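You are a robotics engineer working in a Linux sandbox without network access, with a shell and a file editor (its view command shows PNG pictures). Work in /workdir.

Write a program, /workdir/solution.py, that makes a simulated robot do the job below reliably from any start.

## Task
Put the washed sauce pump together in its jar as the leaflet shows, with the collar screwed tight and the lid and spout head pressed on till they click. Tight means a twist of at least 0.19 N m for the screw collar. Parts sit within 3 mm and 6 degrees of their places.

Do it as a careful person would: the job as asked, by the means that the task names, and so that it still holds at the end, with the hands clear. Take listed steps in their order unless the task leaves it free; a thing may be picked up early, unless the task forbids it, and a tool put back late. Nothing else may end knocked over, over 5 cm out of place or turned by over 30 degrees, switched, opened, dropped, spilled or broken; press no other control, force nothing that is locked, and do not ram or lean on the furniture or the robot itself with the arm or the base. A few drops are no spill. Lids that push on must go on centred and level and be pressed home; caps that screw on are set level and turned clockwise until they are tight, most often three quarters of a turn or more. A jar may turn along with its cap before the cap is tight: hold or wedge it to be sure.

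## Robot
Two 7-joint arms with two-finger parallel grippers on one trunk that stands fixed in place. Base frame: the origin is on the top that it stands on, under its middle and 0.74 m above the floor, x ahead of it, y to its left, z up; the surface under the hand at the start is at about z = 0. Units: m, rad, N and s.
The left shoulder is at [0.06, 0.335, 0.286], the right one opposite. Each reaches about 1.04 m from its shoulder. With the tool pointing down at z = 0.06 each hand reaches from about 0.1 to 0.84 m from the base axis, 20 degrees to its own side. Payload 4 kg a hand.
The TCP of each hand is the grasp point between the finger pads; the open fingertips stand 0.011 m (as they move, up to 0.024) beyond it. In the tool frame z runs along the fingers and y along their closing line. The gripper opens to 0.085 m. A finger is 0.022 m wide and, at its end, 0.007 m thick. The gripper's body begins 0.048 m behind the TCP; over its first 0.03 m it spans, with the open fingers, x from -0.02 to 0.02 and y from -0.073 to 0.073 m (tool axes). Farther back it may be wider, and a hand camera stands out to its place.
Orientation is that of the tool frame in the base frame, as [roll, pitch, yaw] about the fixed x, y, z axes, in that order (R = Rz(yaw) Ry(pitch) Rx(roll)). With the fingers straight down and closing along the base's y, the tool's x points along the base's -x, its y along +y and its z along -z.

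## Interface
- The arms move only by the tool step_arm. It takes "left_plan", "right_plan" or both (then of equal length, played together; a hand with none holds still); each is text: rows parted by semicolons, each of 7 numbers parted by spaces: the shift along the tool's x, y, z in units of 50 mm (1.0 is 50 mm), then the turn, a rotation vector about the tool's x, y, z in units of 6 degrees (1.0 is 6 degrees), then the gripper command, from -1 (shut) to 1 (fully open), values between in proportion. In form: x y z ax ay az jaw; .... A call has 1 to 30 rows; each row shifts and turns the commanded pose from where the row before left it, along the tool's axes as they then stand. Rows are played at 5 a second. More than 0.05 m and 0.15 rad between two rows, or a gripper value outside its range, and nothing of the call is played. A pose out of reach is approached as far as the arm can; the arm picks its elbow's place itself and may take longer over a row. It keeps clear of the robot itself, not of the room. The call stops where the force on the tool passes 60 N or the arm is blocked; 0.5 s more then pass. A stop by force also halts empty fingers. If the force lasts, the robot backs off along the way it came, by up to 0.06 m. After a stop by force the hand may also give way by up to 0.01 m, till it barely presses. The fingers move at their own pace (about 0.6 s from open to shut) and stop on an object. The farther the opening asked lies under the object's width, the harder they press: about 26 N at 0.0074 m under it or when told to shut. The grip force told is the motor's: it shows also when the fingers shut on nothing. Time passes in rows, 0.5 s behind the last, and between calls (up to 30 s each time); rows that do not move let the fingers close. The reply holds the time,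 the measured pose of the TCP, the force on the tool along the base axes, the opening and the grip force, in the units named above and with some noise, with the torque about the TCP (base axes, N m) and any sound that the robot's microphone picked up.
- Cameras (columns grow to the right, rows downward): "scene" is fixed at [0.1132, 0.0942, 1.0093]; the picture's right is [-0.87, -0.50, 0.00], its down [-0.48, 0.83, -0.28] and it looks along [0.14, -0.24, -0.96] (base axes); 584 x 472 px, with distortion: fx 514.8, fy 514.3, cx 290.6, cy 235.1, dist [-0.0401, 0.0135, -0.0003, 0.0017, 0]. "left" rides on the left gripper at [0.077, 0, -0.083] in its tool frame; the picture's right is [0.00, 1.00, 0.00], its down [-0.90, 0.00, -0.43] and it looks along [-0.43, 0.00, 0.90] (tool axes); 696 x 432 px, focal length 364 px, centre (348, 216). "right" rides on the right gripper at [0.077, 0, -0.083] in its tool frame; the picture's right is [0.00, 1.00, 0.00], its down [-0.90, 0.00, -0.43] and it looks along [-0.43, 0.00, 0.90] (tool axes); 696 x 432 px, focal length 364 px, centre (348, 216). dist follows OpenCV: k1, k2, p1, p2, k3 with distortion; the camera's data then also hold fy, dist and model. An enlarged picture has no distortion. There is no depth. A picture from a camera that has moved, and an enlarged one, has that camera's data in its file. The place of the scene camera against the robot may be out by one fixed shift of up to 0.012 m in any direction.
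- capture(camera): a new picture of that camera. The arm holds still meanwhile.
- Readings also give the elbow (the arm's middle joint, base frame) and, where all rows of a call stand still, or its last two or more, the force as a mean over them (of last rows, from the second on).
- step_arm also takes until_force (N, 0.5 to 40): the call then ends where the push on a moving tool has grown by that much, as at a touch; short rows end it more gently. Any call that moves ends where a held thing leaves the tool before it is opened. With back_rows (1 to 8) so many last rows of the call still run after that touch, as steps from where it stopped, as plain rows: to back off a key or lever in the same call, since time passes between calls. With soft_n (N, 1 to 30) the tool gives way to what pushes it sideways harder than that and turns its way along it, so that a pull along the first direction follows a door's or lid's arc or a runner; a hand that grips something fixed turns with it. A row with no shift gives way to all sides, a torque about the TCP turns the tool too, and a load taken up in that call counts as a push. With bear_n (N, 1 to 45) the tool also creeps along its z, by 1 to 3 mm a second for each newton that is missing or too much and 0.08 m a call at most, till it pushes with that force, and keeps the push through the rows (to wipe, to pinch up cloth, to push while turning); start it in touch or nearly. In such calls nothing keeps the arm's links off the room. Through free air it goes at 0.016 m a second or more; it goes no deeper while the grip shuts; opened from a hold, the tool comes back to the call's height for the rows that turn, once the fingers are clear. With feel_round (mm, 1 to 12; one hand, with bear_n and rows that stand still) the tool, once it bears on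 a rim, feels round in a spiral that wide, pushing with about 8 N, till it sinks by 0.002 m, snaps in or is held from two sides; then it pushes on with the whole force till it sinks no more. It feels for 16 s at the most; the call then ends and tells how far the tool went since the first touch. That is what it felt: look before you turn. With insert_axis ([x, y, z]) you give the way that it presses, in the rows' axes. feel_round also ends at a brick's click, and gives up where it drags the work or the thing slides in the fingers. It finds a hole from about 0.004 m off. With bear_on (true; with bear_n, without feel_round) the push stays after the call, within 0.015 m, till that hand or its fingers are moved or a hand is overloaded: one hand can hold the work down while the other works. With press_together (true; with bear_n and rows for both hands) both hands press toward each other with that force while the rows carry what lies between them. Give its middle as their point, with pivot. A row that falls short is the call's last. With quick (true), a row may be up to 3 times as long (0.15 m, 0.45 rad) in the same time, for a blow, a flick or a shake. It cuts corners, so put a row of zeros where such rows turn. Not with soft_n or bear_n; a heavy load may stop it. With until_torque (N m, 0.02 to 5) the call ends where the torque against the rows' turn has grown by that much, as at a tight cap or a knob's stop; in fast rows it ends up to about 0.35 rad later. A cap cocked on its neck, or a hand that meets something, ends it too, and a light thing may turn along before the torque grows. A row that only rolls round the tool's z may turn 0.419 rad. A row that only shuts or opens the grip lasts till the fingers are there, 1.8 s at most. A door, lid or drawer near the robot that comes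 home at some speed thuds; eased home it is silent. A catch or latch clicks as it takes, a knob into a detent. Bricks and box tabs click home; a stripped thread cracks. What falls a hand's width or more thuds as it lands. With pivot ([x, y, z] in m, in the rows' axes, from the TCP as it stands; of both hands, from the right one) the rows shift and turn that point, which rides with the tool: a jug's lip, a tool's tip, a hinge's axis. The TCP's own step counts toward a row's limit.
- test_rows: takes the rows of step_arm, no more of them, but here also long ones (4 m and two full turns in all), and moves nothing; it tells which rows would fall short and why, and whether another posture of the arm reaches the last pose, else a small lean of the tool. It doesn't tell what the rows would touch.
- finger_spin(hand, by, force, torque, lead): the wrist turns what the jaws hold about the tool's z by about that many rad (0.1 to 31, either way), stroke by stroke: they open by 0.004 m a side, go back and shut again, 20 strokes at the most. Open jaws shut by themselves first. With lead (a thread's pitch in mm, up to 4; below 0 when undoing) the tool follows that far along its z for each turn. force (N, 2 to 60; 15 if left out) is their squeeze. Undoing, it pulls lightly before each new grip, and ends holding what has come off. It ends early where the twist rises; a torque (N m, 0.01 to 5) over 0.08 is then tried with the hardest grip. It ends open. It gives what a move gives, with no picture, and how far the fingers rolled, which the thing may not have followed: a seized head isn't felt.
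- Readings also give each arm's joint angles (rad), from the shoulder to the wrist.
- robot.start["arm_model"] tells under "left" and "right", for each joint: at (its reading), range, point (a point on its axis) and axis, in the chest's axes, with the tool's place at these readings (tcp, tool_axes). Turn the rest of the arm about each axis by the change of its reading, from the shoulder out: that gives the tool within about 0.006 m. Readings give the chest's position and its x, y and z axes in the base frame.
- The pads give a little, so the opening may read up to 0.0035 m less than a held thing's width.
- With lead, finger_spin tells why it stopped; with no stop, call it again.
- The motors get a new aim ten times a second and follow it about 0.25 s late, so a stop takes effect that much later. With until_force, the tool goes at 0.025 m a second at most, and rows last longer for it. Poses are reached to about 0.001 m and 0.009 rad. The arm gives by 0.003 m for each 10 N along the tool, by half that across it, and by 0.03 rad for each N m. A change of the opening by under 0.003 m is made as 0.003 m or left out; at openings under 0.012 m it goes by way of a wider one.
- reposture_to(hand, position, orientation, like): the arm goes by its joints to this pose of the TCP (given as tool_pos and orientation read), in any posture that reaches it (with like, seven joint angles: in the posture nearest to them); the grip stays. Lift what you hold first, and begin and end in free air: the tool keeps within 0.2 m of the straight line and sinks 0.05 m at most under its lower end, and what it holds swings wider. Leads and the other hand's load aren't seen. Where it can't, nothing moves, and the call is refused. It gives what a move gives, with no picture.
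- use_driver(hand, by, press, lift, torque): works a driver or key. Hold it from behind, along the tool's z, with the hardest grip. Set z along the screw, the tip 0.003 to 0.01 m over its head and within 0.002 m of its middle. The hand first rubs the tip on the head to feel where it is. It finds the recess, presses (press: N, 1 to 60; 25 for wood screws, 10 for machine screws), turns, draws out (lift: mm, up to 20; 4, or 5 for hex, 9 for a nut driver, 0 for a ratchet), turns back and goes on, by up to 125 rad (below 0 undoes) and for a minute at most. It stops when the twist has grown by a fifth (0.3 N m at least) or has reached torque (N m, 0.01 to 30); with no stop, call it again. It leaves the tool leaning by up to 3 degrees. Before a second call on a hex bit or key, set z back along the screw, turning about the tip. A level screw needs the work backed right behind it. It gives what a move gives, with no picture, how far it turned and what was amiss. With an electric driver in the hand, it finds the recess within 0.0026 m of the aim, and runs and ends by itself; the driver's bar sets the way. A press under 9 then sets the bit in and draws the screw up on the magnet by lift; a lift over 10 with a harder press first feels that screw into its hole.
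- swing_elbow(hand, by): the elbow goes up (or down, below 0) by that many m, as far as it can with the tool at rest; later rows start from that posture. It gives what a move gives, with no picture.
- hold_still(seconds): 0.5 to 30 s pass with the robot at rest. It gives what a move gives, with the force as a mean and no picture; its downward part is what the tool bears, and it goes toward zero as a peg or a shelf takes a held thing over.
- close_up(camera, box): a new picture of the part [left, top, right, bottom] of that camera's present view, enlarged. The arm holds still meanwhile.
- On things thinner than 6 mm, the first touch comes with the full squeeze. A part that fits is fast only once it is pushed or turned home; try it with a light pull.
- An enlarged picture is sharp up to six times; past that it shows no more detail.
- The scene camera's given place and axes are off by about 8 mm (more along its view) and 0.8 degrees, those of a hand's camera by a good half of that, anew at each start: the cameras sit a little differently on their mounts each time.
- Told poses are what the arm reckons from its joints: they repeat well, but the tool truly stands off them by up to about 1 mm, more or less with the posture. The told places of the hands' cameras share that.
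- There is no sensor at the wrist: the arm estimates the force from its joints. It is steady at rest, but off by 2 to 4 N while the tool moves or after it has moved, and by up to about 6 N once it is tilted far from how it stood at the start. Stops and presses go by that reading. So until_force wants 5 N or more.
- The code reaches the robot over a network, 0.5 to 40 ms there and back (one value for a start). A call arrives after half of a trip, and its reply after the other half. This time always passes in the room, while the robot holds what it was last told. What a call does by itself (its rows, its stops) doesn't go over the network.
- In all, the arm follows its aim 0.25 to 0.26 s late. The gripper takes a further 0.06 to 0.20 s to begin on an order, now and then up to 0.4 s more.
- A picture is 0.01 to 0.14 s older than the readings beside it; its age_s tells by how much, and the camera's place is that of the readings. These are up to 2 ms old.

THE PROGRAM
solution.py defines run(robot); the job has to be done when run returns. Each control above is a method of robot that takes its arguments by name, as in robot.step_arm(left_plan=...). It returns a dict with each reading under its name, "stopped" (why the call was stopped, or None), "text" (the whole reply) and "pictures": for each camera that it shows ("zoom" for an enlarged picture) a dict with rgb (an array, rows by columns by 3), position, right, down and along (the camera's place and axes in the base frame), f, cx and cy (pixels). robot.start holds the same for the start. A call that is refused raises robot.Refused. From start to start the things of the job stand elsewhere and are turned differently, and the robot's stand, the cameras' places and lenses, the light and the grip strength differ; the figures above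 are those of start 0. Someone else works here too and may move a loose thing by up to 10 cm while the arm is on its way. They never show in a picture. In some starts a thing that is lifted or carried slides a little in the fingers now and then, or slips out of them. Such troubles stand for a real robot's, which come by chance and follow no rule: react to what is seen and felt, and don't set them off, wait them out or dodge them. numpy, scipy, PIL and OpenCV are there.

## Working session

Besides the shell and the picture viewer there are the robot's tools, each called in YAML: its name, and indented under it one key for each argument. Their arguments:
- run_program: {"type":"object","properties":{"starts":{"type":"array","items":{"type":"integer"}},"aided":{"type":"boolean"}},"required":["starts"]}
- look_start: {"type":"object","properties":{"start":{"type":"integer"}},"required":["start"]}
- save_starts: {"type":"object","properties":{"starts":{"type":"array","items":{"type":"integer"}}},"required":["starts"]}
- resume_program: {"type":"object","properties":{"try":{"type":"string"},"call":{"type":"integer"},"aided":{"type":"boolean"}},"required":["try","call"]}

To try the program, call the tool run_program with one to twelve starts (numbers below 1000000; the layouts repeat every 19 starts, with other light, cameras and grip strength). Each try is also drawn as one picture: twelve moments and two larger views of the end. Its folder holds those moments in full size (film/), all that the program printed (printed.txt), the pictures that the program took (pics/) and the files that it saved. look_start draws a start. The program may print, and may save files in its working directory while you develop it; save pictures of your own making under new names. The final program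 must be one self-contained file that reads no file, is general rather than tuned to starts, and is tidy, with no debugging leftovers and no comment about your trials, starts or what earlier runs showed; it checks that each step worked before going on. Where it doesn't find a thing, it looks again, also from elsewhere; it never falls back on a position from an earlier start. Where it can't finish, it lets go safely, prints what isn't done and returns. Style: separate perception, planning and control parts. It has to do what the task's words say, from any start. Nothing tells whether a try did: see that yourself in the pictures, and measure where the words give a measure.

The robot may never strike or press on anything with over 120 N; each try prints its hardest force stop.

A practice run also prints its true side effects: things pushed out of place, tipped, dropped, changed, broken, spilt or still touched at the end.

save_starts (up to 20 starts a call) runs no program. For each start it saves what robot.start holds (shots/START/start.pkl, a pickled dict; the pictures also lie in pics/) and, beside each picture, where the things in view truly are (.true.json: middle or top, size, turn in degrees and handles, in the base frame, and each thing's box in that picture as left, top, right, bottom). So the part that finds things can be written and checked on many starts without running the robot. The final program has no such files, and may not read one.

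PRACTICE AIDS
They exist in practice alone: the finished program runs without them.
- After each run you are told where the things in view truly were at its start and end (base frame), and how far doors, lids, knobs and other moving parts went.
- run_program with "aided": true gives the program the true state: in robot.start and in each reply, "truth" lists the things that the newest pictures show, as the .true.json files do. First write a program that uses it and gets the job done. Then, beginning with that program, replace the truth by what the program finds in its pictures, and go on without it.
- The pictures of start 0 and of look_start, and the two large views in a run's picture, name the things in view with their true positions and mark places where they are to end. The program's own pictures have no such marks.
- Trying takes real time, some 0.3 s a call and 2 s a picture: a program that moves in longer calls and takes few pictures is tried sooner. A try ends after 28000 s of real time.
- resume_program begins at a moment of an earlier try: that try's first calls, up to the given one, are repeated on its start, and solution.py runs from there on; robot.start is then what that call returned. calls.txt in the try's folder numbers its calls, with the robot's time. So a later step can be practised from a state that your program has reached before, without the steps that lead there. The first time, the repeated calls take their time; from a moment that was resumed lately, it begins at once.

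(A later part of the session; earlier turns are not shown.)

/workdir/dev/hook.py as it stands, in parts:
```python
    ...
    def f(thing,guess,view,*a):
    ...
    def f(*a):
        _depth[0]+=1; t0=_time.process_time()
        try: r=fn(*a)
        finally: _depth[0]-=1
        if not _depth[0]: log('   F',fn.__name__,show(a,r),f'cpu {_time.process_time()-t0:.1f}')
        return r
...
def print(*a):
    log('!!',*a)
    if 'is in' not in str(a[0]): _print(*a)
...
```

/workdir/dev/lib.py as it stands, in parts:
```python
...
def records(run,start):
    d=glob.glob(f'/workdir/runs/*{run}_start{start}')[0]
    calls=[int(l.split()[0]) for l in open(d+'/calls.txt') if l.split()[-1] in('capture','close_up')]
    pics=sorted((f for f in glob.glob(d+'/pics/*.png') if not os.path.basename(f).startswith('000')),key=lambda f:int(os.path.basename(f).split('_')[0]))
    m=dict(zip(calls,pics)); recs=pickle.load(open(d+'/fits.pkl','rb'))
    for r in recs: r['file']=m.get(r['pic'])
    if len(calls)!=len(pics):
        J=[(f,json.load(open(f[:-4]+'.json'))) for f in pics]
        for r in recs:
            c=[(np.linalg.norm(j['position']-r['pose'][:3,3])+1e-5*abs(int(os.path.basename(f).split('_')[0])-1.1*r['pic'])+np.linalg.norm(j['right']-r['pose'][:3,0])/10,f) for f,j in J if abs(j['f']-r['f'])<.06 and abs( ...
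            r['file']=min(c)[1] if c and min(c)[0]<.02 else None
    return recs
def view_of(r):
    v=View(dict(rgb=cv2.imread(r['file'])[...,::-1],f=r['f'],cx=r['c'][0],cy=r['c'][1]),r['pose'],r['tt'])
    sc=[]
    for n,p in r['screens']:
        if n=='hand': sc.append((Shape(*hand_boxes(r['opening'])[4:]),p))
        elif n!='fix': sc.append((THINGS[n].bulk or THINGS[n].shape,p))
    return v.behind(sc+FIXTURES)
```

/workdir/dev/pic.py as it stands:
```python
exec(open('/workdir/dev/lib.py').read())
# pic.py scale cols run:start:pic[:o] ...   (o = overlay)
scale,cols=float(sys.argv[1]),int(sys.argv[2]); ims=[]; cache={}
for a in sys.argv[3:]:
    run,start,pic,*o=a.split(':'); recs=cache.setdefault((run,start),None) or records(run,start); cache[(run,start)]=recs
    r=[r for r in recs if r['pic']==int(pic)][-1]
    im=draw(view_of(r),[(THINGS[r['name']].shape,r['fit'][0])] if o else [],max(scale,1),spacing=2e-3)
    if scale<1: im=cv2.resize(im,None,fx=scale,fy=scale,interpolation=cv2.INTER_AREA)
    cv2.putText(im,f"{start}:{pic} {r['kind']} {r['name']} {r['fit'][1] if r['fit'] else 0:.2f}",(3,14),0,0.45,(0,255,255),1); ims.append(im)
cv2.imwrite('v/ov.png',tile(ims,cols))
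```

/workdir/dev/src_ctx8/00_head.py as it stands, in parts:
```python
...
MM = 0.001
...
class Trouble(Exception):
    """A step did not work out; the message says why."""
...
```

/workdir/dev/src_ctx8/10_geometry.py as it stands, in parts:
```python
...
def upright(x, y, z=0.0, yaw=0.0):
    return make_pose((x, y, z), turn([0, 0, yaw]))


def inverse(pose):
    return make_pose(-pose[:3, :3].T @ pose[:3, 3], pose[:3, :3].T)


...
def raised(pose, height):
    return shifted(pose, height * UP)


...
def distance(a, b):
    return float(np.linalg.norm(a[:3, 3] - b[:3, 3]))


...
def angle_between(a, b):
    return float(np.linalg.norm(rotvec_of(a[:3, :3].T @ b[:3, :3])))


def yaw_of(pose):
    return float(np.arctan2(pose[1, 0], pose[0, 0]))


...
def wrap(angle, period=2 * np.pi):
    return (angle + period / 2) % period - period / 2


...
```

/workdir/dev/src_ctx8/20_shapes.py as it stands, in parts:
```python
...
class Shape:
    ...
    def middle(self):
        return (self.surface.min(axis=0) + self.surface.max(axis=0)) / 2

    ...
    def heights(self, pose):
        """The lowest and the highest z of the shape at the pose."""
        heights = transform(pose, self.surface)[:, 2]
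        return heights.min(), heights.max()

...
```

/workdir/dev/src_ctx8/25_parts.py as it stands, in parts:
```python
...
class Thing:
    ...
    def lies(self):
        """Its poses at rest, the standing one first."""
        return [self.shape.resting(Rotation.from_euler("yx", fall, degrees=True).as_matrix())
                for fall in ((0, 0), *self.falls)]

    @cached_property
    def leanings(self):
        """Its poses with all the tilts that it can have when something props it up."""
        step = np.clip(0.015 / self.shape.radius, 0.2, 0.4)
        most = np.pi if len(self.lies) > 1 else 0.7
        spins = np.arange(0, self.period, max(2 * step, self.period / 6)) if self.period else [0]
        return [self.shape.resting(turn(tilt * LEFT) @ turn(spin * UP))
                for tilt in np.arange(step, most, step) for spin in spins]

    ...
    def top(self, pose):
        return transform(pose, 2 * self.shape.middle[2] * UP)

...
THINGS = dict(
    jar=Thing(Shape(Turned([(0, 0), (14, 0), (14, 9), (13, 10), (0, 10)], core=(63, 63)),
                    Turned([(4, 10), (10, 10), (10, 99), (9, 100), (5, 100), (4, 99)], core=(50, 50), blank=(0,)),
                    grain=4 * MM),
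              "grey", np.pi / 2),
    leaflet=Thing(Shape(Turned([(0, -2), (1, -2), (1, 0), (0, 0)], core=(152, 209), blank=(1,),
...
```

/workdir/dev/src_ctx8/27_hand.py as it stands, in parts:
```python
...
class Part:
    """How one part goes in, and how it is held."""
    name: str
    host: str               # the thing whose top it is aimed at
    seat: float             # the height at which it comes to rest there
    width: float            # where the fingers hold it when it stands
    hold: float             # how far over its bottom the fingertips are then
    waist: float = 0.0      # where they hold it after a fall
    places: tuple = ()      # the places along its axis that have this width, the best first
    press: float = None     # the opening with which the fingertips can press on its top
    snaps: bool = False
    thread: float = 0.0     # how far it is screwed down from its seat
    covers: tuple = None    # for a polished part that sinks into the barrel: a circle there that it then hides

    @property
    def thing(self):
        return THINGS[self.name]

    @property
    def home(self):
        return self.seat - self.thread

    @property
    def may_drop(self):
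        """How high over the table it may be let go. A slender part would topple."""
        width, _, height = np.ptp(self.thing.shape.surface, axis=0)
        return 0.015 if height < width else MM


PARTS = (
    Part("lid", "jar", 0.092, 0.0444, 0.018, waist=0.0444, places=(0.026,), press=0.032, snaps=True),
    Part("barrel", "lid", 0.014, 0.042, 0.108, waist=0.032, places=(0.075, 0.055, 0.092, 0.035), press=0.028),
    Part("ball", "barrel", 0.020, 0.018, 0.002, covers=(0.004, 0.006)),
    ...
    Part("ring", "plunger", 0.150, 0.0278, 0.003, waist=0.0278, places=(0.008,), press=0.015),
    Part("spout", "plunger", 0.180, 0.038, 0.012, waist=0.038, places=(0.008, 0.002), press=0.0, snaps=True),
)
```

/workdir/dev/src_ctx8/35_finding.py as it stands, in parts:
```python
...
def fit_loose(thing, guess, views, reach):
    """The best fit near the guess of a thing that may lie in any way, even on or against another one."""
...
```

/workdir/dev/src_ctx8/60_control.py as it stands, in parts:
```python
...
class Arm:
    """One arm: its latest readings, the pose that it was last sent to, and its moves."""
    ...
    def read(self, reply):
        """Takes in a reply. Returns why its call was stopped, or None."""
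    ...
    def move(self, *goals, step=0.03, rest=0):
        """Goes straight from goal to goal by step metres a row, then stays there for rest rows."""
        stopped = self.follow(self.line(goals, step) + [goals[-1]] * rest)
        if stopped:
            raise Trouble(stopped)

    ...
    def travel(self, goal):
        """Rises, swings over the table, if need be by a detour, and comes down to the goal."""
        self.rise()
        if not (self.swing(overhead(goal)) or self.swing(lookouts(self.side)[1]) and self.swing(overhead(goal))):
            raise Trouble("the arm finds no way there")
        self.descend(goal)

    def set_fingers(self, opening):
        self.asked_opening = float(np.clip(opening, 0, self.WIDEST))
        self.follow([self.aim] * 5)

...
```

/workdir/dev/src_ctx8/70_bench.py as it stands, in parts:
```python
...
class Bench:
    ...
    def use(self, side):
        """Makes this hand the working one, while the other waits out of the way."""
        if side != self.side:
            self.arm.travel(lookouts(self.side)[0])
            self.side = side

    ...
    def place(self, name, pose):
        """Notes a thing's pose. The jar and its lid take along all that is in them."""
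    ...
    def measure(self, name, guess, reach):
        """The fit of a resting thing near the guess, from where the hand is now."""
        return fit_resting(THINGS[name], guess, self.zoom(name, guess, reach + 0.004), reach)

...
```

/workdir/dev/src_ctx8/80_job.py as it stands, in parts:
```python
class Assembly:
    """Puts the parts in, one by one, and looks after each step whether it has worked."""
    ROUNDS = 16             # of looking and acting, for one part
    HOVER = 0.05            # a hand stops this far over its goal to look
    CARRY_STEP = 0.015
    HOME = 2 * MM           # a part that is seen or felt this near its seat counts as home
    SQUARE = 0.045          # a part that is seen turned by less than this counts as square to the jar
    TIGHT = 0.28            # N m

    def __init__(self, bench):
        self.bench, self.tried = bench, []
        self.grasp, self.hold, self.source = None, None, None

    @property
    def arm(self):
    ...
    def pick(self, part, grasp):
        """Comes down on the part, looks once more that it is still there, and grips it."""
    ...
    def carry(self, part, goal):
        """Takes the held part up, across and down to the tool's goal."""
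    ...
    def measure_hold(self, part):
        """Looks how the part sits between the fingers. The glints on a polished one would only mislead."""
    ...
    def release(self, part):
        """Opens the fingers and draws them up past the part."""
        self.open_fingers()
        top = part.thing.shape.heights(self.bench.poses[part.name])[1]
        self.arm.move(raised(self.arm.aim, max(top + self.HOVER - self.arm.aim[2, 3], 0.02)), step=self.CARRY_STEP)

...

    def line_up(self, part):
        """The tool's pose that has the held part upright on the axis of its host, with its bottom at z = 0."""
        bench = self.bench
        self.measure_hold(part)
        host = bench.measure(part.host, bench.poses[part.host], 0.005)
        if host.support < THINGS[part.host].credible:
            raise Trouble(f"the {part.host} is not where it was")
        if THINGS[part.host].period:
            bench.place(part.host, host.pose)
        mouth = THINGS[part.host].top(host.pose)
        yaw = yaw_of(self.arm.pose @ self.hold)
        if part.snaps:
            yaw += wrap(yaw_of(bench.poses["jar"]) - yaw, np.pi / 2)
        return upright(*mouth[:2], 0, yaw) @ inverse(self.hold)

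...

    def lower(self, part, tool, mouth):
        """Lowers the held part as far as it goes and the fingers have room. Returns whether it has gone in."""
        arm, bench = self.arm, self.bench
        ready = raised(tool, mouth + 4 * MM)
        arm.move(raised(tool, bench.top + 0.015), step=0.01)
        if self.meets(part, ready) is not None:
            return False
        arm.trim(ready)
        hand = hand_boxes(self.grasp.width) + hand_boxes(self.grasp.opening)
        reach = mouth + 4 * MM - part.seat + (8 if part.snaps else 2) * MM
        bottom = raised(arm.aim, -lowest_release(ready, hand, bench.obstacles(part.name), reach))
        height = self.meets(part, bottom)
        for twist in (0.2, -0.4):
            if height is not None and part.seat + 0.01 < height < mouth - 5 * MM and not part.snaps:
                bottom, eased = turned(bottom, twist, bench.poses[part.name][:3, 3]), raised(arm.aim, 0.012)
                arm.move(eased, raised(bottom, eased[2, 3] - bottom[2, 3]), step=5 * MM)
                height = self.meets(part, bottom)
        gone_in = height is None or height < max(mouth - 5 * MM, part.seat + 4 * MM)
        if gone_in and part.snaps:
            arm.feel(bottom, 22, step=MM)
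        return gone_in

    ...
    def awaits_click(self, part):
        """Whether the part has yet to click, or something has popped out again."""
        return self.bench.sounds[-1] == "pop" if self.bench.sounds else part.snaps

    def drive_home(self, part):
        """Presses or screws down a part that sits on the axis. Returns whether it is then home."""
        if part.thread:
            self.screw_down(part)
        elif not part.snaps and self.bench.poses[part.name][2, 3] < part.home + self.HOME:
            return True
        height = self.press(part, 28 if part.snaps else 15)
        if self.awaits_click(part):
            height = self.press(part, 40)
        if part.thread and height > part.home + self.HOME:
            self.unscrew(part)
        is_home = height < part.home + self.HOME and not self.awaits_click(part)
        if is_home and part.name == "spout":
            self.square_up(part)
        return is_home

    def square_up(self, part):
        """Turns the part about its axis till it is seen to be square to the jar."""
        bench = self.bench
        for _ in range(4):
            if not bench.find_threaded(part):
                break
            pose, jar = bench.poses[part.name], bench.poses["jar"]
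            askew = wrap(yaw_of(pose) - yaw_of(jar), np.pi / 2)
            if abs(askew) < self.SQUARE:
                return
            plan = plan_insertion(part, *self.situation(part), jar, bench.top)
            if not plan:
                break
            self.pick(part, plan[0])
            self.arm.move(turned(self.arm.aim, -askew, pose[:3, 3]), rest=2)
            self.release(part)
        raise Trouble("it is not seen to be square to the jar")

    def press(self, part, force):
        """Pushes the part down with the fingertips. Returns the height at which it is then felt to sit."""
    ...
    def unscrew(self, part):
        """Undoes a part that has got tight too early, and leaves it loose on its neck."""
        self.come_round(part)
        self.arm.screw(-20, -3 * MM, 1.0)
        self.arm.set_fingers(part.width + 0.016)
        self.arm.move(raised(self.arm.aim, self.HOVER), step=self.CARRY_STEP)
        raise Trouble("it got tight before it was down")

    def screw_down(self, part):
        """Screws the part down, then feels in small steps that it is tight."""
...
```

```bash
cd /workdir && python3 - <<'EOF'
p='src/80_job.py'; s=open(p).read()
old=s[s.index('    def line_up(self, part):'):s.index('    def lower(self, part, tool, mouth):')]
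new='''    def find_mouth(self, part):
        """Looks, from where the hand is, where the top of the part's host stands."""
        bench, host = self.bench, THINGS[part.host]
        fit = bench.measure(part.host, bench.poses[part.host], 0.005)
        if fit.support < host.credible:
            raise Trouble(f"the {part.host} is not where it was")
        if host.period:
            bench.place(part.host, fit.pose)
        return host.top(fit.pose)

    def line_up(self, part, mouth):
        """The tool's pose that has the held part upright under its host's mouth, with its bottom at z = 0."""
        self.measure_hold(part)
        mouth = mouth if part.hides_host else self.find_mouth(part)
        yaw = yaw_of(self.arm.pose @ self.hold)
        if part.snaps:
            yaw += wrap(yaw_of(self.bench.poses["jar"]) - yaw, np.pi / 2)
        return upright(*mouth[:2], 0, yaw) @ inverse(self.hold)

    def insert(self, part, grasp, tool):
        """Fetches a standing part and lowers it into or onto the parts before it."""
        bench, mouth = self.bench, None
        if part.hides_host:
            bench.use(grasp.side)
            self.arm.set_fingers(Arm.WIDEST)
            self.arm.travel(raised(tool, self.HOVER))
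            mouth = self.find_mouth(part)
        self.pick(part, grasp)
        tool, hover = raised(tool, -(tool @ self.hold)[2, 3]), bench.top + self.HOVER
        self.carry(part, raised(tool, hover))
        for _ in range(3):
            planned, tool = tool, self.line_up(part, mouth)
            if distance(planned, tool) > 4 * MM or angle_between(planned, tool) > 0.1:
                self.arm.move(raised(tool, hover), step=5 * MM)
                tool = self.line_up(part, mouth)
            if self.lower(part, tool):
                return self.release(part)
            self.arm.move(raised(tool, hover), step=self.CARRY_STEP)
        raise Trouble(f"it does not go onto the {part.host}")

'''
s=s.replace(old,new)
s=s.replace('''    def lower(self, part, tool, mouth):
        """Lowers the held part as far as it goes and the fingers have room. Returns whether it has gone in."""
        arm, bench = self.arm, self.bench
''','''    def lower(self, part, tool):
        """Lowers the held part as far as it goes and the fingers have room. Returns whether it has gone in."""
        arm, bench = self.arm, self.bench
        mouth = THINGS[part.host].shape.heights(bench.poses[part.host])[1]
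''')
s=s.replace('''        gone_in = height is None or height < max(mouth - 5 * MM, part.seat + 4 * MM)
''','''        gone_in = not part.snaps if height is None else height < max(mouth - 5 * MM, part.seat + 4 * MM)
''')
old=s[s.index('    def drive_home(self, part):'):s.index('    def square_up(self, part):')]
new='''    def drive_home(self, part):
        """Presses or screws down a part that sits on the axis. Returns whether it is then home."""
        highest = part.home + self.lid_gap + self.HOME
        if part.thread:
            self.screw_down(part)
        elif not part.snaps and self.bench.poses[part.name][2, 3] < highest:
            return True
        height = self.press(part, 28 if part.snaps else 15)
        if self.awaits_click(part):
            height = self.press(part, 40)
        if part.thread and height > highest:
            self.unscrew(part)
        if height > highest or self.awaits_click(part):
            return False
        if part.name == "lid":
            self.lid_gap = max(height - part.home, 0)
        elif part.name == "spout":
            self.square_up(part)
        return True

'''
s=s.replace(old,new)
s=s.replace('''    HOME = 2 * MM           # a part''','''    HOME = 2.3 * MM         # a part''')
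s=s.replace('''        self.grasp, self.hold, self.source = None, None, None
''','''        self.grasp, self.hold, self.source = None, None, None
        self.lid_gap = 0.0      # how far over its seat the lid has clicked in; it lifts all later parts
''')
open(p,'w').write(s)
p='src/27_hand.py'; s=open(p).read()
s=s.replace('''    snaps: bool = False
''','''    snaps: bool = False
    hides_host: bool = False    # from the camera of the hand that holds it there
''')
s=s.replace('''    Part("lid", "jar", 0.092, 0.0444, 0.018, waist=0.0444, places=(0.026,), press=0.032, snaps=True),
''','''    Part("lid", "jar", 0.092, 0.0444, 0.018, waist=0.0444, places=(0.026,), press=0.032, snaps=True,
         hides_host=True),
''')
s=s.replace('''places=(0.008, 0.002), press=0.0, snaps=True),
''','''places=(0.008, 0.002), press=0.0, snaps=True,
         hides_host=True),
''')
open(p,'w').write(s)
EOF
python3 dev/show.py 030 59 barrel | grep -v ' hold \|F rate' | cut -c1-200 | sed -n 14,60p; python3 dev/show.py 030 57 plunger '!!|F (fit_loose|plan)' | cut -c1-200;  python3 dev/show.py 030 44 'lid|spring' '!!|F (fit_loose|plan)' | cut -c1-200
```

```text
   F fit_resting barrel pic 174 sup 0.77 d -0.4 0.0 0.0 err -0.7 0.3 0.4 tilt 0.2/0 cpu 0.2
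  175 step l t410.9 p 376.5 154.2 131.7 F -1.1 -3.2 3.7 Tz 0.070 w 62.4 g 0  barrel:377 154 61 y-26 t0
  176 step l t412.9 p 376.6 154.2 131.7 F -1.0 -3.1 3.9 Tz 0.070 w 41.0 g 34  barrel:377 154 61 y-27 t0
!! TEST DROP barrel 5 22
      ** shifted barrel [0.377, 0.154, 0.061] -27.0 -> [0.273, 0.185, 0.019] -55.0 87 tool [0.3764, 0.1549, 0.2493]
  178 step l t416.0 p 376.4 154.9 249.3 F -0.2 -2.9 -0.6 Tz -0.250 w 53.8 g 0  barrel:273 185 19 y-55 t87
      ** shifted barrel [0.273, 0.185, 0.019] -55.0 -> [0.277, 0.664, 0.019] 48.0 87 tool [0.3764, 0.1549, 0.2492]
  179 step l t418.0 p 376.4 154.9 249.2 F -0.1 -3.0 -0.5 Tz -0.260 w 0.0 g 24  barrel:277 664 19 y48 t87
!! barrel: test drop
      ** shifted barrel [0.277, 0.664, 0.019] 48.0 -> [0.286, 0.671, 0.019] 59.0 87 tool [0.3764, 0.1549, 0.2491]
  180 step l t420.1 p 376.4 154.9 249.1 F 0.0 -3.1 -0.5 Tz -0.250 w 62.4 g 0  barrel:286 671 19 y59 t87
  181 step l t421.2 p 376.6 154.5 320.3 F -0.4 -1.6 -1.4 Tz -0.160 w 62.4 g 0  barrel:286 671 19 y59 t87
  182 repo l t422.8 p 368.9 7.8 319.3 F -0.5 1.1 3.1 Tz -0.090 w 62.4 g 0  barrel:286 671 19 y59 t87
   F fit_resting lid pic 184 sup 0.78 d -1.6 1.5 0.7 err -0.3 0.8 -0.3 tilt 0.1/0 dyaw -0.1 cpu 0.6
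  185 repo l t426.1 p 375.6 156.3 320.4 F -2.7 -2.5 0.5 Tz -0.150 w 62.4 g 0  barrel:286 671 19 y59 t87
  188 repo l t431.1 p 336.3 87.9 319.8 F -0.1 0.2 0.8 Tz 0.000 w 62.4 g 0  barrel:286 671 19 y59 t87
   F fit_loose barrel pic 190 sup 0.04 d -3.6 -4.1 -23.5 err 86.2 -519.9 18.5 tilt 84.2/87 cpu 2.6
   F scan barrel views 1 0.03 err -65.9 -85.1 41.9 tilt 0.1/87 ; 0.01 err 358.2 -120.1 42.2 tilt 0.1/87 cpu 0.8
   F scan barrel views 1 0.22 err 74.7 -620.5 105.7 tilt 87.5/87 ; 0.14 err 88.3 -621.6 105.7 tilt 87.8/87 cpu 0.8
  192 repo l t438.1 p 364.8 50.5 319.7 F -1.7 -0.8 1.5 Tz 0.000 w 62.4 g 0  barrel:286 671 19 y59 t87
  195 repo l t444.1 p 425.7 50.7 320.4 F -1.2 -2.1 0.1 Tz -0.310 w 62.4 g 0  barrel:286 671 19 y59 t87
   F fit_loose barrel pic 197 sup 0.26 d -9.4 -20.3 43.4 err 65.3 -640.8 149.1 tilt 147.4/87 cpu 8.3
  198 repo l t456.5 p 329.3 440.3 380.0 F -1.6 -4.1 0.5 Tz -0.140 w 62.4 g 0  barrel:286 671 19 y59 t87
  201 repo l t460.7 p 329.5 200.4 380.1 F 0.8 0.2 1.9 Tz -0.120 w 62.4 g 0  barrel:286 671 19 y59 t87
  204 repo l t463.7 p 329.9 -0.9 379.7 F -2.2 -0.9 1.1 Tz -0.120 w 62.4 g 0  barrel:286 671 19 y59 t87
  207 repo l t479.0 p 329.9 100.1 379.5 F -1.1 -1.9 1.8 Tz -0.010 w 62.4 g 0  barrel:286 671 19 y59 t87
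  210 repo l t490.6 p 330.2 440.2 379.8 F -1.6 -2.4 -0.5 Tz 0.040 w 62.4 g 0  barrel:286 671 19 y59 t87
  211 repo r t491.4 p 330.2 -440.0 379.9 F 0.3 1.4 0.6 Tz 0.190 w 31.6 g 0  barrel:286 671 19 y59 t87
  214 repo r t495.6 p 329.7 -199.4 380.1 F 0.0 -0.4 0.1 Tz -0.070 w 31.6 g 0  barrel:286 671 19 y59 t87
  217 repo r t499.0 p 329.7 0.3 379.9 F 1.2 0.0 0.3 Tz -0.080 w 31.6 g 0  barrel:286 671 19 y59 t87
  220 repo r t514.2 p 330.0 -100.1 379.6 F 1.3 0.0 -0.6 Tz 0.180 w 31.6 g 0  barrel:286 671 19 y59 t87
   F scan barrel views 8 0.27 err 336.8 -802.0 -0.3 tilt 87.5/87 ; 0.27 err 360.5 -403.7 -0.4 tilt 87.5/87 cpu 4.0
   F scan barrel views 8 0.31 err 74.6 -664.7 105.5 tilt 87.6/87 ; 0.28 err 120.2 -666.0 105.6 tilt 88.3/87 cpu 4.7
  223 repo r t526.2 p 355.9 5.9 320.0 F -1.1 -0.9 0.4 Tz 0.090 w 31.6 g 0  barrel:286 671 19 y59 t87
  226 repo r t535.1 p 416.0 6.2 320.0 F 0.1 -0.2 0.9 Tz -0.070 w 31.6 g 0  barrel:286 671 19 y59 t87
   F fit_loose barrel pic 228 sup 0.37 d 9.9 -0.2 5.3 err 84.5 -665.0 110.8 tilt 82.5/87 cpu 7.9
  229 repo r t546.1 p 405.7 10.4 320.1 F 0.8 0.4 1.3 Tz 0.050 w 31.6 g 0  barrel:286 671 19 y59 t87
  232 repo r t551.4 p 436.5 -42.5 319.8 F 0.1 -0.1 1.3 Tz 0.140 w 31.6 g 0  barrel:286 671 19 y59 t87
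   F fit_loose barrel pic 234 sup 0.40 d -19.9 -17.0 41.3 err 100.3 -683.0 146.9 tilt 147.0/87 cpu 7.7
  235 repo r t562.3 p 628.0 -223.9 319.6 F 0.8 0.2 1.4 Tz 0.060 w 31.6 g 0  barrel:286 671 19 y59 t87
  238 repo r t567.1 p 448.9 -233.7 320.0 F 0.6 0.2 0.5 Tz 0.030 w 31.6 g 0  barrel:286 671 19 y59 t87
   F fit_loose barrel pic 240 sup 0.26 d -22.4 -19.1 42.2 err 314.4 -821.2 41.9 tilt 148.0/87 cpu 7.6
  241 repo r t579.9 p 330.1 -440.0 379.8 F -0.1 -0.3 -0.1 Tz 0.100 w 31.6 g 0  barrel:286 671 19 y59 t87
  244 repo r t584.1 p 330.3 -199.8 380.0 F -0.3 -0.4 1.4 Tz -0.050 w 31.6 g 0  barrel:286 671 19 y59 t87
  247 repo r t587.2 p 330.1 0.4 379.7 F 1.0 -0.7 0.8 Tz 0.260 w 31.6 g 0  barrel:286 671 19 y59 t87
  250 repo r t602.4 p 330.2 -100.1 380.0 F 1.4 -0.7 0.1 Tz 0.030 w 31.6 g 0  barrel:286 671 19 y59 t87
  253 repo r t606.5 p 339.6 -299.8 379.9 F 1.0 0.4 0.4 Tz 0.280 w 31.6 g 0  barrel:286 671 19 y59 t87
== plunger real 994 cpu 256
   F fit_loose plunger pic 646 sup 0.83 d -0.3 0.7 0.0 err 0.5 -0.0 0.0 tilt 0.0/0 cpu 1.5
   F plan_insertion plunger right pitch 0.35/0.35 cost 1.30 open 0.032 to [ 0.4152 -0.0933  0.2029] cpu 0.3
!! TEST DROP plunger 10 32
!! plunger: test drop
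   F fit_loose plunger pic 672 sup 0.28 d -17.3 -18.5 -8.2 err 25.5 -4.9 29.8 tilt 46.9/95 cpu 4.9
   F fit_loose plunger pic 679 sup 0.48 d -2.4 3.6 0.2 err 1.4 -1.0 -0.2 tilt 94.7/95 cpu 5.1
   F fit_loose plunger pic 686 sup 0.21 d -16.1 17.0 4.7 err 250.6 888.0 4.3 tilt 84.3/95 cpu 5.1
   F fit_loose plunger pic 717 sup 0.33 d -1.3 1.6 0.1 err 1.6 -1.1 -0.2 tilt 94.7/95 cpu 5.4
   F fit_loose plunger pic 723 sup 0.41 d 9.6 9.8 0.1 err 1.5 -1.4 -0.3 tilt 94.6/95 cpu 5.4
   F fit_loose plunger pic 729 sup 0.21 d 10.8 3.7 9.4 err 251.2 226.6 115.1 tilt 90.2/95 cpu 4.9
   F fit_loose plunger pic 785 sup 0.45 d 17.2 18.2 0.0 err 1.3 -1.0 -0.3 tilt 94.7/95 cpu 4.6
   F fit_loose plunger pic 791 sup 0.49 d -3.5 4.2 0.1 err 1.0 -1.5 -0.3 tilt 94.5/95 cpu 5.1
   F fit_loose plunger pic 797 sup 0.23 d 14.6 14.6 -106.0 err 257.0 253.2 -0.3 tilt 94.7/95 cpu 4.3
   F fit_loose plunger pic 853 sup 0.47 d -2.4 4.1 0.1 err 1.5 -1.1 -0.3 tilt 94.8/95 cpu 4.2
   F fit_loose plunger pic 859 sup 0.50 d 17.8 19.3 2.9 err 1.7 -0.7 2.5 tilt 90.8/95 cpu 4.2
   F fit_loose plunger pic 865 sup 0.39 d -5.1 22.8 -0.1 err 644.3 -9.5 -0.4 tilt 94.7/95 cpu 4.4
   F plan_righting plunger NONE of 42 cpu 0.1
   F plan_shift plunger NONE of 42 cpu 1.3
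!! plunger: neither hand can take it where it lies
   F fit_loose plunger pic 901 sup 0.51 d -0.5 -0.3 0.1 err 1.2 -1.0 -0.3 tilt 94.6/95 cpu 4.4
   F fit_loose plunger pic 908 sup 0.47 d -2.2 4.3 0.0 err 1.4 -0.9 -0.4 tilt 94.8/95 cpu 4.6
   F fit_loose plunger pic 914 sup 0.43 d 10.0 11.0 0.1 err 1.1 -1.0 -0.3 tilt 94.9/95 cpu 4.2
   F fit_loose plunger pic 946 sup 0.43 d -1.4 1.3 0.1 err 1.6 -1.6 -0.2 tilt 94.6/95 cpu 4.5
   F fit_loose plunger pic 952 sup 0.44 d 19.8 20.0 0.2 err 1.3 -1.2 -0.2 tilt 94.6/95 cpu 4.5
   F fit_loose plunger pic 958 sup 0.59 d -17.3 -3.4 0.1 err 0.8 0.5 -0.2 tilt 94.9/95 cpu 1.5
   F plan_righting plunger NONE of 22 cpu 0.1
   F plan_shift plunger right pitch 0.52/0.52 cost 1.38 open 0.032 to [ 0.4946 -0.43    0.028 ] cpu 1.8
   F fit_loose plunger pic 987 sup 0.66 d 0.4 0.6 -0.1 err 0.0 0.2 -0.4 tilt 94.8/95 cpu 1.6
   F plan_righting plunger right pitch 0.78/0.88 cost 1.46 open 0.032 to [ 0.4901 -0.4642  0.0722] cpu 1.0
   F fit_loose plunger pic 1017 sup 0.78 d -0.4 0.6 -0.0 err -0.4 -0.5 -0.0 tilt 0.0/0 cpu 1.7
   F plan_insertion plunger right pitch 0.00/0.00 cost 0.01 open 0.032 to [ 0.4099 -0.0959  0.2007] cpu 0.4
!! The plunger is in.
== lid real 252 cpu 63
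   F fit_loose lid pic 121 sup 0.86 d 2.7 0.3 -0.6 err 0.3 -0.4 -0.6 tilt 0.0/0 dyaw 0.1 cpu 5.0
   F plan_insertion lid left pitch 0.00/0.00 cost 0.40 open 0.064 to [0.2216 0.0747 0.1317] cpu 0.1
!! TEST DROP lid 18 24
!! lid: test drop
   F fit_loose lid pic 147 sup 0.33 d -0.1 -26.8 25.4 err -31.4 -103.8 17.4 tilt 157.7/8 dyaw -0.9 cpu 43.6
   F fit_loose lid pic 154 sup 0.74 d -1.9 0.7 9.0 err 1.2 -0.7 1.0 tilt 7.5/8 dyaw -0.8 cpu 5.0
   F plan_insertion lid left pitch 0.30/0.20 cost 0.76 open 0.064 to [0.2222 0.0706 0.1372] cpu 0.1
!! The lid is in.
== spring real 539 cpu 147
   F fit_loose spring pic 295 sup 0.64 d -2.2 -0.0 -0.0 err 1.4 1.7 -0.0 tilt 0.0/0 cpu 3.1
   F plan_insertion spring right pitch 0.00/0.00 cost 0.02 open 0.044 to [0.2214 0.0736 0.1603] cpu 0.4
!! TEST DROP spring 24 37
!! spring: test drop
   F fit_loose spring pic 322 sup 0.03 d 19.2 -21.9 -17.2 err -10.1 8.9 -33.2 tilt 90.2/0 cpu 3.2
   F fit_loose spring pic 354 sup 0.52 d 2.6 -4.1 0.0 err 2.7 0.7 -16.0 tilt 0.1/0 cpu 2.8
   F plan_insertion spring right pitch 0.00/0.00 cost 1.67 open 0.044 to [0.2215 0.0734 0.1603] cpu 0.2
   F fit_loose spring pic 404 sup 0.00 d -9.0 -15.7 -0.0 err 29.1 125.0 16.0 tilt 0.0/90 cpu 2.5
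   F fit_loose spring pic 412 sup 0.33 d -0.2 -0.0 0.8 err 0.3 1.6 -0.2 tilt 90.0/90 cpu 34.2
   F fit_loose spring pic 444 sup 0.37 d 2.2 2.1 0.0 err 1.0 2.8 -1.0 tilt 90.0/90 cpu 33.2
   F fit_loose spring pic 450 sup 0.13 d 22.9 13.8 -106.0 err 122.9 102.1 -1.1 tilt 90.0/90 cpu 2.9
   F fit_loose spring pic 506 sup 0.37 d 0.1 -6.4 0.9 err 1.1 2.1 -0.1 tilt 89.8/90 cpu 33.4
   F fit_loose spring pic 562 sup 0.35 d -1.4 -2.2 0.1 err 0.7 2.1 -1.0 tilt 89.9/90 cpu 32.2
   F plan_righting spring NONE of 77 cpu 0.1
   F plan_shift spring left pitch 0.00/0.00 cost 0.28 open 0.044 to [0.5618 0.3668 0.0282] cpu 1.8
!! spring: it is no longer where it was seen
   F fit_loose spring pic 581 sup 0.35 d -0.6 -0.2 0.6 err 0.5 1.8 -0.4 tilt 89.9/90 cpu 36.3
   F fit_loose spring pic 588 sup 0.33 d 1.0 0.1 1.6 err 0.8 2.5 0.5 tilt 89.6/90 cpu 30.6
   F fit_loose spring pic 594 sup 0.38 d -6.1 22.9 -17.1 err -0.7 2.6 -1.1 tilt 90.1/90 cpu 29.0
   F fit_loose spring pic 626 sup 0.33 d -0.3 3.8 0.1 err 0.9 2.2 -1.0 tilt 89.8/90 cpu 28.1
   F fit_loose spring pic 632 sup 0.36 d 0.7 8.8 -14.6 err 0.9 2.7 1.4 tilt 91.5/90 cpu 29.1
   F fit_loose spring pic 639 sup 0.27 d -18.4 -0.1 -106.3 err 73.8 130.7 -1.2 tilt 90.3/90 cpu 2.6
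   F fit_loose spring pic 694 sup 0.34 d -0.9 3.6 -0.0 err 0.3 1.7 -1.1 tilt 89.9/90 cpu 28.9
   F fit_loose spring pic 700 sup 0.32 d -5.4 -8.2 -17.1 err 0.1 2.1 -1.1 tilt 89.7/90 cpu 32.9
   F fit_loose spring pic 756 sup 0.35 d 2.1 1.6 0.1 err 1.1 2.5 -1.0 tilt 90.1/90 cpu 34.3
   F plan_righting spring NONE of 62 cpu 0.1
   F plan_shift spring left pitch 0.00/0.00 cost 0.94 open 0.044 to [0.5583 0.3532 0.028 ] cpu 1.9
!! spring: it is no longer where it was seen
   F fit_loose spring pic 775 sup 0.35 d 1.4 -0.2 0.7 err 0.7 2.4 -0.5 tilt 90.1/90 cpu 35.6
   F fit_loose spring pic 782 sup 0.34 d 0.5 7.1 2.0 err 1.2 2.7 1.0 tilt 91.6/90 cpu 35.1
   F fit_loose spring pic 788 sup 0.36 d -2.8 -6.5 -0.0 err -0.3 1.6 -1.1 tilt 90.2/90 cpu 35.7
   F fit_loose spring pic 820 sup 0.35 d -1.4 -3.2 0.7 err 1.5 2.1 -0.4 tilt 90.3/90 cpu 36.1
   F fit_loose spring pic 827 sup 0.13 d 7.9 -16.9 -106.1 err 101.0 113.1 -1.1 tilt 90.1/90 cpu 3.1
   F fit_loose spring pic 882 sup 0.35 d -1.1 -2.8 0.1 err 1.3 2.4 -1.0 tilt 89.9/90 cpu 36.9
   F fit_loose spring pic 888 sup 0.28 d -11.3 -17.0 -17.1 err 0.0 1.1 -1.1 tilt 90.1/90 cpu 38.7
   F fit_loose spring pic 944 sup 0.35 d 7.1 -0.4 0.1 err 0.4 2.5 -1.0 tilt 89.7/90 cpu 35.4
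   F plan_righting spring NONE of 53 cpu 0.1
   F plan_shift spring right pitch 0.52/0.52 cost 4.93 open 0.078 to [ 0.1985 -0.1745  0.0235] cpu 1.7
   F fit_loose spring pic 971 sup 0.40 d 0.7 1.5 -0.5 err 1.1 2.7 -1.5 tilt 90.1/90 cpu 33.9
   F fit_loose spring pic 1053 sup 0.13 d 6.9 -15.2 -105.9 err 87.1 221.2 -1.0 tilt 90.1/90 cpu 2.8
   F fit_loose spring pic 1108 sup 0.31 d 4.7 4.4 -0.1 err 0.4 3.9 -1.2 tilt 89.9/90 cpu 33.4
   F fit_loose spring pic 1115 sup 0.13 d 6.3 -15.1 -106.1 err 85.8 220.3 -1.2 tilt 90.2/90 cpu 2.8
   F fit_loose spring pic 1121 sup 0.19 d -16.7 17.0 -105.9 err 73.5 236.5 -1.0 tilt 89.4/90 cpu 33.7
   F plan_righting spring left pitch 0.78/0.79 cost 1.59 open 0.044 to [ 0.1864 -0.1764  0.0474] cpu 2.5
   F fit_loose spring pic 1149 sup 0.64 d -2.7 2.7 0.0 err -1.0 2.1 0.0 tilt 0.0/0 cpu 2.6
   F plan_insertion spring left pitch 0.00/0.00 cost 0.53 open 0.044 to [0.2212 0.0732 0.1603] cpu 0.4
!! The spring is in.
```

```bash
cd /workdir && export OMP_NUM_THREADS=1 && python3 dev/pic.py 1 3 030:44:412:o 030:44:506:o 030:44:971:o 030:44:412 030:44:506 030:44:971; grep -n "spring pic" runs/030_start44/log.txt | grep -v loose | cut -c1-150; sed -n '/^class Coil/,/^class Box/p' src/20_shapes.py | head -60
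```

```text
339:   F fit_resting spring pic 302 sup 0.68 d 0.3 -1.9 0.1 err 1.7 -0.2 0.1 tilt 0.0/0 cpu 0.4
342:   F fit_resting spring pic 305 sup 0.66 d 0.3 -0.3 0.1 err 2.0 -0.5 0.2 tilt 0.1/0 cpu 0.3
400:   F fit_resting spring pic 361 sup 0.50 d -6.8 -6.1 0.1 err -4.1 -5.4 -15.9 tilt 0.1/0 cpu 0.4
403:   F fit_resting spring pic 364 sup 0.45 d 0.1 0.3 0.1 err -4.0 -5.0 -15.8 tilt 0.1/0 cpu 0.4
580:   F fit_resting spring pic 570 sup 0.28 d -0.8 -3.1 -0.3 err 0.2 -1.0 -0.4 tilt 89.6/90 cpu 0.6
740:   F fit_resting spring pic 764 sup 0.30 d 0.9 -3.4 -0.1 err 0.2 -0.8 -1.2 tilt 90.1/90 cpu 0.6
894:   F fit_resting spring pic 951 sup 0.79 d 2.2 -1.9 -0.5 err 1.9 -0.3 -1.5 tilt 90.1/90 cpu 0.6
897:   F fit_resting spring pic 954 sup 0.79 d 0.1 -0.0 -0.3 err 2.0 -0.3 -1.8 tilt 90.0/90 cpu 0.6
1040:   F fit_resting spring pic 1128 sup 0.49 d -2.1 -2.2 0.1 err -1.0 0.5 -1.4 tilt 90.1/90 cpu 0.6
1043:   F fit_resting spring pic 1131 sup 0.70 d 0.4 -0.1 0.1 err -0.5 0.4 -1.3 tilt 90.1/90 cpu 0.5
1076:   F fit_resting spring pic 1157 sup 0.69 d 1.4 -1.0 0.0 err 0.4 1.0 0.1 tilt 0.1/0 cpu 0.3
1079:   F fit_resting spring pic 1160 sup 0.67 d 0.3 -1.2 0.2 err 0.7 -0.1 0.3 tilt 0.1/0 cpu 0.3
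class Coil(Turned):
    """A right-handed spring of round wire; rises lists (turns, height in mm) along the wire."""

    def __init__(self, radius, wire, rises):
        self.turns, heights = np.array(rises, float).T
        top = heights[-1] + wire
        super().__init__([(radius - wire, 0), (radius + wire, 0), (radius + wire, top), (radius - wire, top)])
        self.radius, self.wire, self.heights = radius * MM, wire * MM, heights * MM

    def contains(self, local):
        share = np.arctan2(local[..., 1], local[..., 0]) / (2 * np.pi) % 1
        nearest = np.rint(np.interp(local[..., 2], self.heights, self.turns) - share) + share
        above = local[..., 2] - np.interp(nearest, self.turns, self.heights)
        return np.hypot(np.hypot(local[..., 0], local[..., 1]) - self.radius, above) < 0.8 * self.wire

    def edges(self, eye, spacing):
        turns = np.arange(0, self.turns[-1], 1.5 * spacing / (2 * np.pi * self.radius))
        line = np.column_stack([self.radius * np.cos(2 * np.pi * turns), self.radius * np.sin(2 * np.pi * turns),
                                np.interp(turns, self.turns, self.heights)])
        tangents = unit(np.gradient(line, axis=0))
        across = self.wire * unit(np.cross(tangents, eye - line))
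        return [(line + across, tangents), (line - across, tangents)]


class Shape:
    """One or more solids in a common frame. Grain is the spacing of the points that stand for its surface."""

    def __init__(self, *solids, grain=3 * MM):
        self.solids, self.grain = solids, grain

    def hides(self, points, eye):
        """Which points lie behind this shape, as seen from the eye."""
        return np.any([solid.hides(points, eye) for solid in self.solids], axis=0)

    def edges(self, eye, spacing):
        """Points and tangents of the edges that the eye sees."""
        lines = [line for solid in self.solids for line in solid.edges(eye, spacing * self.grain / (3 * MM))]
        points, tangents = (np.vstack(part) for part in zip(*lines))
        seen = ~self.hides(points, eye)
        return points[seen], tangents[seen]

    @cached_property
    def surface(self):
        points = np.vstack([solid.surface(self.grain) for solid in self.solids])
        return points[np.unique(np.rint(points / self.grain), axis=0, return_index=True)[1]]

    @cached_property
    def middle(self):
        return (self.surface.min(axis=0) + self.surface.max(axis=0)) / 2

    @cached_property
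    def radius(self):
        return float(np.linalg.norm(self.surface - self.middle, axis=1).max())

    @cached_property
    def samples(self):
        """A few dozen points from all over the surface."""
        return self.surface[np.linspace(0, len(self.surface) - 1, 40).astype(int)]

    def heights(self, pose):
```

View /workdir/v/ov.png

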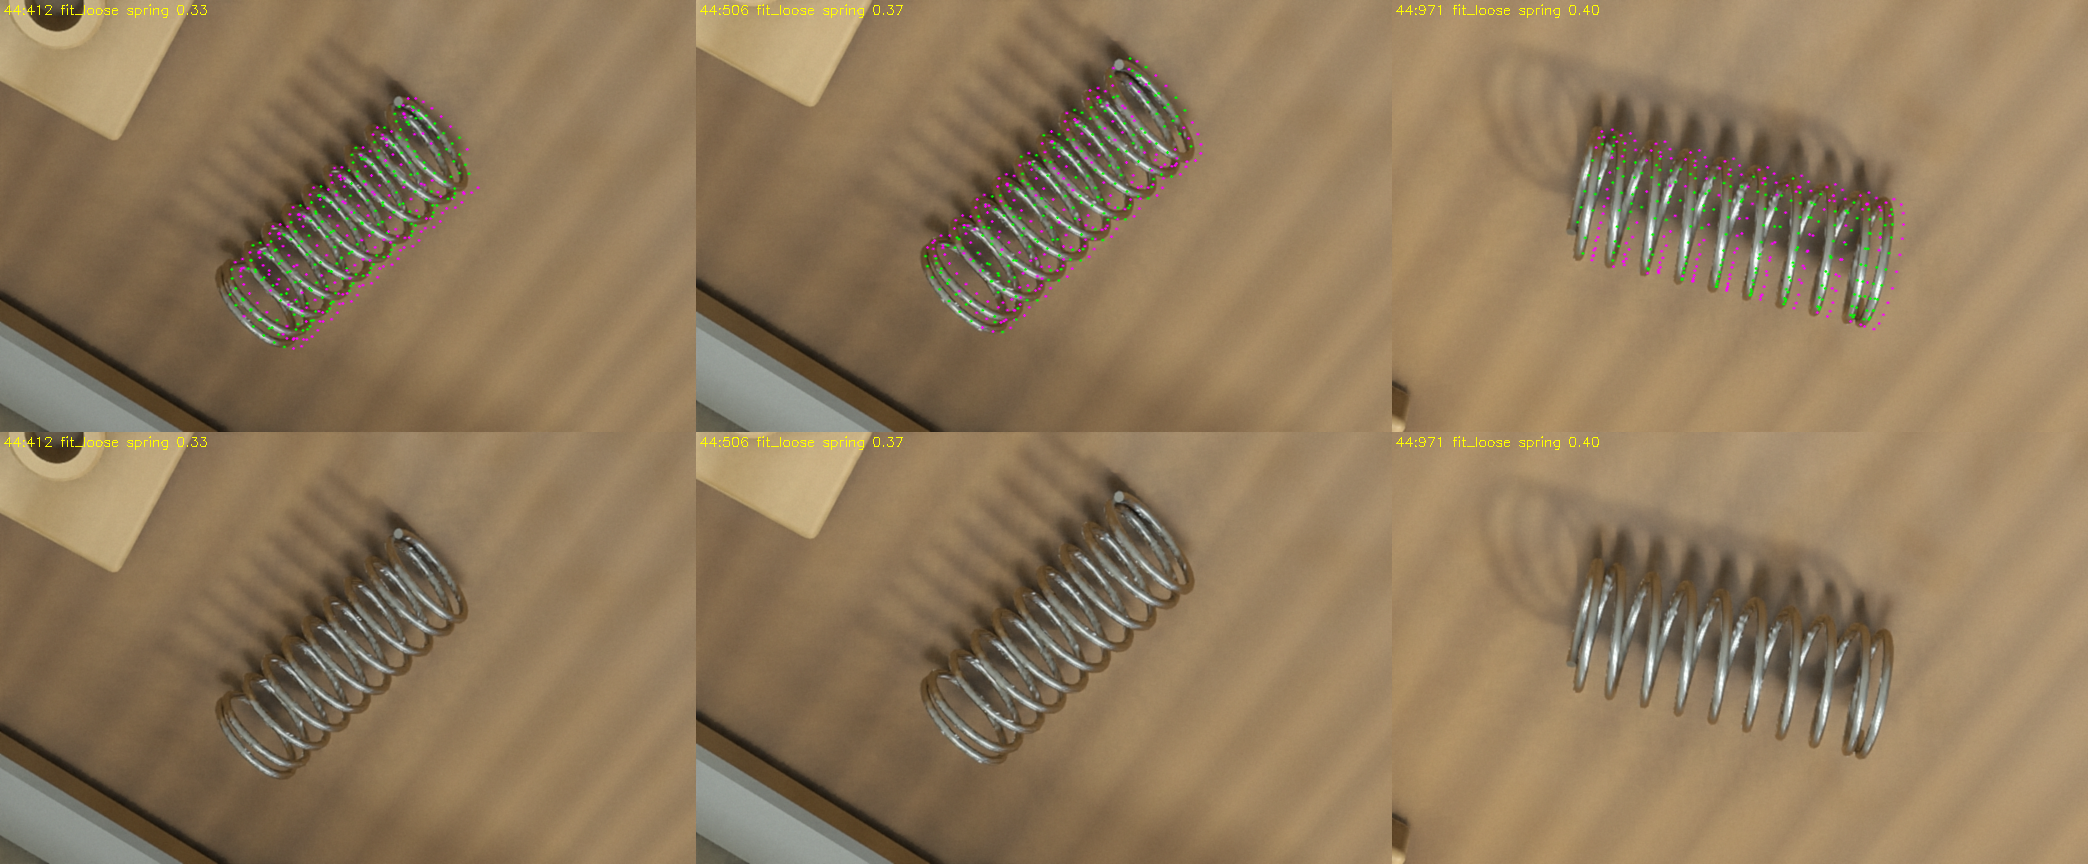

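```bash
cd /workdir && export OMP_NUM_THREADS=1 && cat > dev/t30.py <<'EOF'
from lib import *
# lying springs: replays two-view fits with more rolls
from dataclasses import replace
mod,rem=int(sys.argv[1]),int(sys.argv[2]); k=0
th=THINGS['spring']
variants=dict(base=th,r4=replace(th,falls=[(90,a) for a in (0,90,180,270)]),r8=replace(th,falls=[(90,a) for a in range(0,360,45)]))
for v in variants.values(): v.__dict__['leanings']=v.lies[1:2]
for d in sorted(glob.glob('/workdir/runs/0[23]*_start*')):
    run,start=os.path.basename(d).split('_start')
    if int(run)<24 or not os.path.exists(d+'/fits.pkl'): continue
    recs=[r for r in records(run,start) if r['kind'] in('first','fit_loose')]; seen={}
    for r1,r2 in zip(recs[::2],recs[1::2]):
        if not(r1['file'] and r2['file'] and r1['truth']) or r1['name']!='spring' or not 80<r1['truth']['tilt']<100: continue
        c=np.array(r1['truth']['centre'])
        if np.linalg.norm(th.middle(r1['guess'])-c)>0.02: continue
        seen[tuple(c)]=seen.get(tuple(c),0)+1
        if seen[tuple(c)]>3: continue
        k+=1
        if k%mod!=rem: continue
        V=[view_of(r1),view_of(r2)]; out=[]
        for n,t in variants.items():
            t0=time.process_time(); f=fit_loose(t,r1['guess'],V,0.015); out.append(f"{n} {f.support:.2f} {np.round((th.middle(f.pose)-c)*1e3,1)} {time.process_time()-t0:.0f}s")
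        print(run,start,r2['pic'],' | '.join(out),flush=True)
EOF
cd dev && (timeout 560 python3 t30.py 2 0 > /tmp/a.txt & timeout 560 python3 t30.py 2 1 > /tmp/b.txt; wait); cat /tmp/a.txt /tmp/b.txt | sort
```

```text
024 41 284 base 0.57 [-1.   0.2 -1.2] 3s | r4 0.57 [-1.   0.2 -1.2] 5s | r8 0.57 [-0.8  0.2 -1.1] 8s
027 39 413 base 0.43 [ 0.7 -1.8 -1. ] 3s | r4 0.43 [ 0.7 -1.8 -1. ] 5s | r8 0.44 [ 0.5 -1.6 -1. ] 8s
027 43 375 base 0.48 [ 0.8 -0.9 -1.1] 3s | r4 0.48 [ 0.8 -0.9 -1.1] 5s | r8 0.49 [ 0.9 -0.8 -1. ] 9s
027 43 410 base 0.37 [ 3.   0.5 -1.1] 5s | r4 0.37 [ 1.6 -1.4 -1.1] 8s | r8 0.37 [ 1.6 -1.4 -1.1] 11s
027 43 416 base 0.46 [ 2.1  0.6 -1.2] 3s | r4 0.48 [ 0.6 -1.5 -1.3] 6s | r8 0.48 [ 0.6 -1.5 -1.3] 9s
027 45 365 base 0.28 [ 1.9 -0.7 -1.1] 5s | r4 0.30 [ 0.8  0.8 -1. ] 8s | r8 0.33 [ 0.7  0.8 -1.1] 11s
027 45 501 base 0.27 [ 2.5 -0.9 -1. ] 5s | r4 0.28 [ 1.5  0.6 -1. ] 7s | r8 0.28 [ 1.3  0.7 -1. ] 10s
027 46 365 base 0.52 [-0.3 -0.1 -1. ] 5s | r4 0.50 [0.4 0.1 0.1] 5s | r8 0.53 [-0.1  0.  -0.5] 9s
027 46 392 base 0.50 [ 0.2  0.4 -0.9] 3s | r4 0.50 [ 0.2  0.4 -0.9] 5s | r8 0.50 [ 0.2  0.4 -0.9] 8s
027 46 452 base 0.51 [-0.2  0.2 -1.2] 3s | r4 0.51 [-0.2  0.2 -1.2] 5s | r8 0.51 [-0.2  0.1 -1. ] 9s
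030 44 1108 base 0.27 [-1.7  3.  -1.1] 5s | r4 0.29 [ 0.6  3.9 -1.2] 7s | r8 0.27 [-1.7  3.  -1.1] 10s
030 44 412 base 0.33 [1.  3.5 0.2] 5s | r4 0.33 [1.  3.5 0.2] 7s | r8 0.33 [1.1 2.7 0.5] 11s
030 44 444 base 0.34 [ 1.   3.1 -1. ] 5s | r4 0.37 [ 1.   2.7 -1. ] 8s | r8 0.37 [ 1.   2.7 -1. ] 10s
030 44 506 base 0.26 [ 1.1  2.7 -1. ] 5s | r4 0.35 [ 1.1  1.9 -0.1] 7s | r8 0.36 [1.2 2.4 0.2] 11s
030 44 971 base 0.38 [ 2.   3.5 -1.1] 5s | r4 0.39 [ 1.2  2.3 -3. ] 7s | r8 0.38 [ 2.   3.5 -1.1] 11s
030 57 583 base 0.42 [-0.5 -1.  -1.1] 3s | r4 0.48 [-0.4  0.2 -1.1] 5s | r8 0.48 [-0.4  0.2 -1.1] 8s
030 58 342 base 0.51 [ 1.6 -2.1 -0. ] 3s | r4 0.56 [ 1.  -1.1 -0.3] 5s | r8 0.56 [ 1.  -1.1 -0.3] 8s
030 60 346 base 0.41 [-0.4 -0.6 -1. ] 5s | r4 0.43 [-0.6  0.1 -1. ] 5s | r8 0.45 [-0.5 -0.2 -1. ] 8s
```

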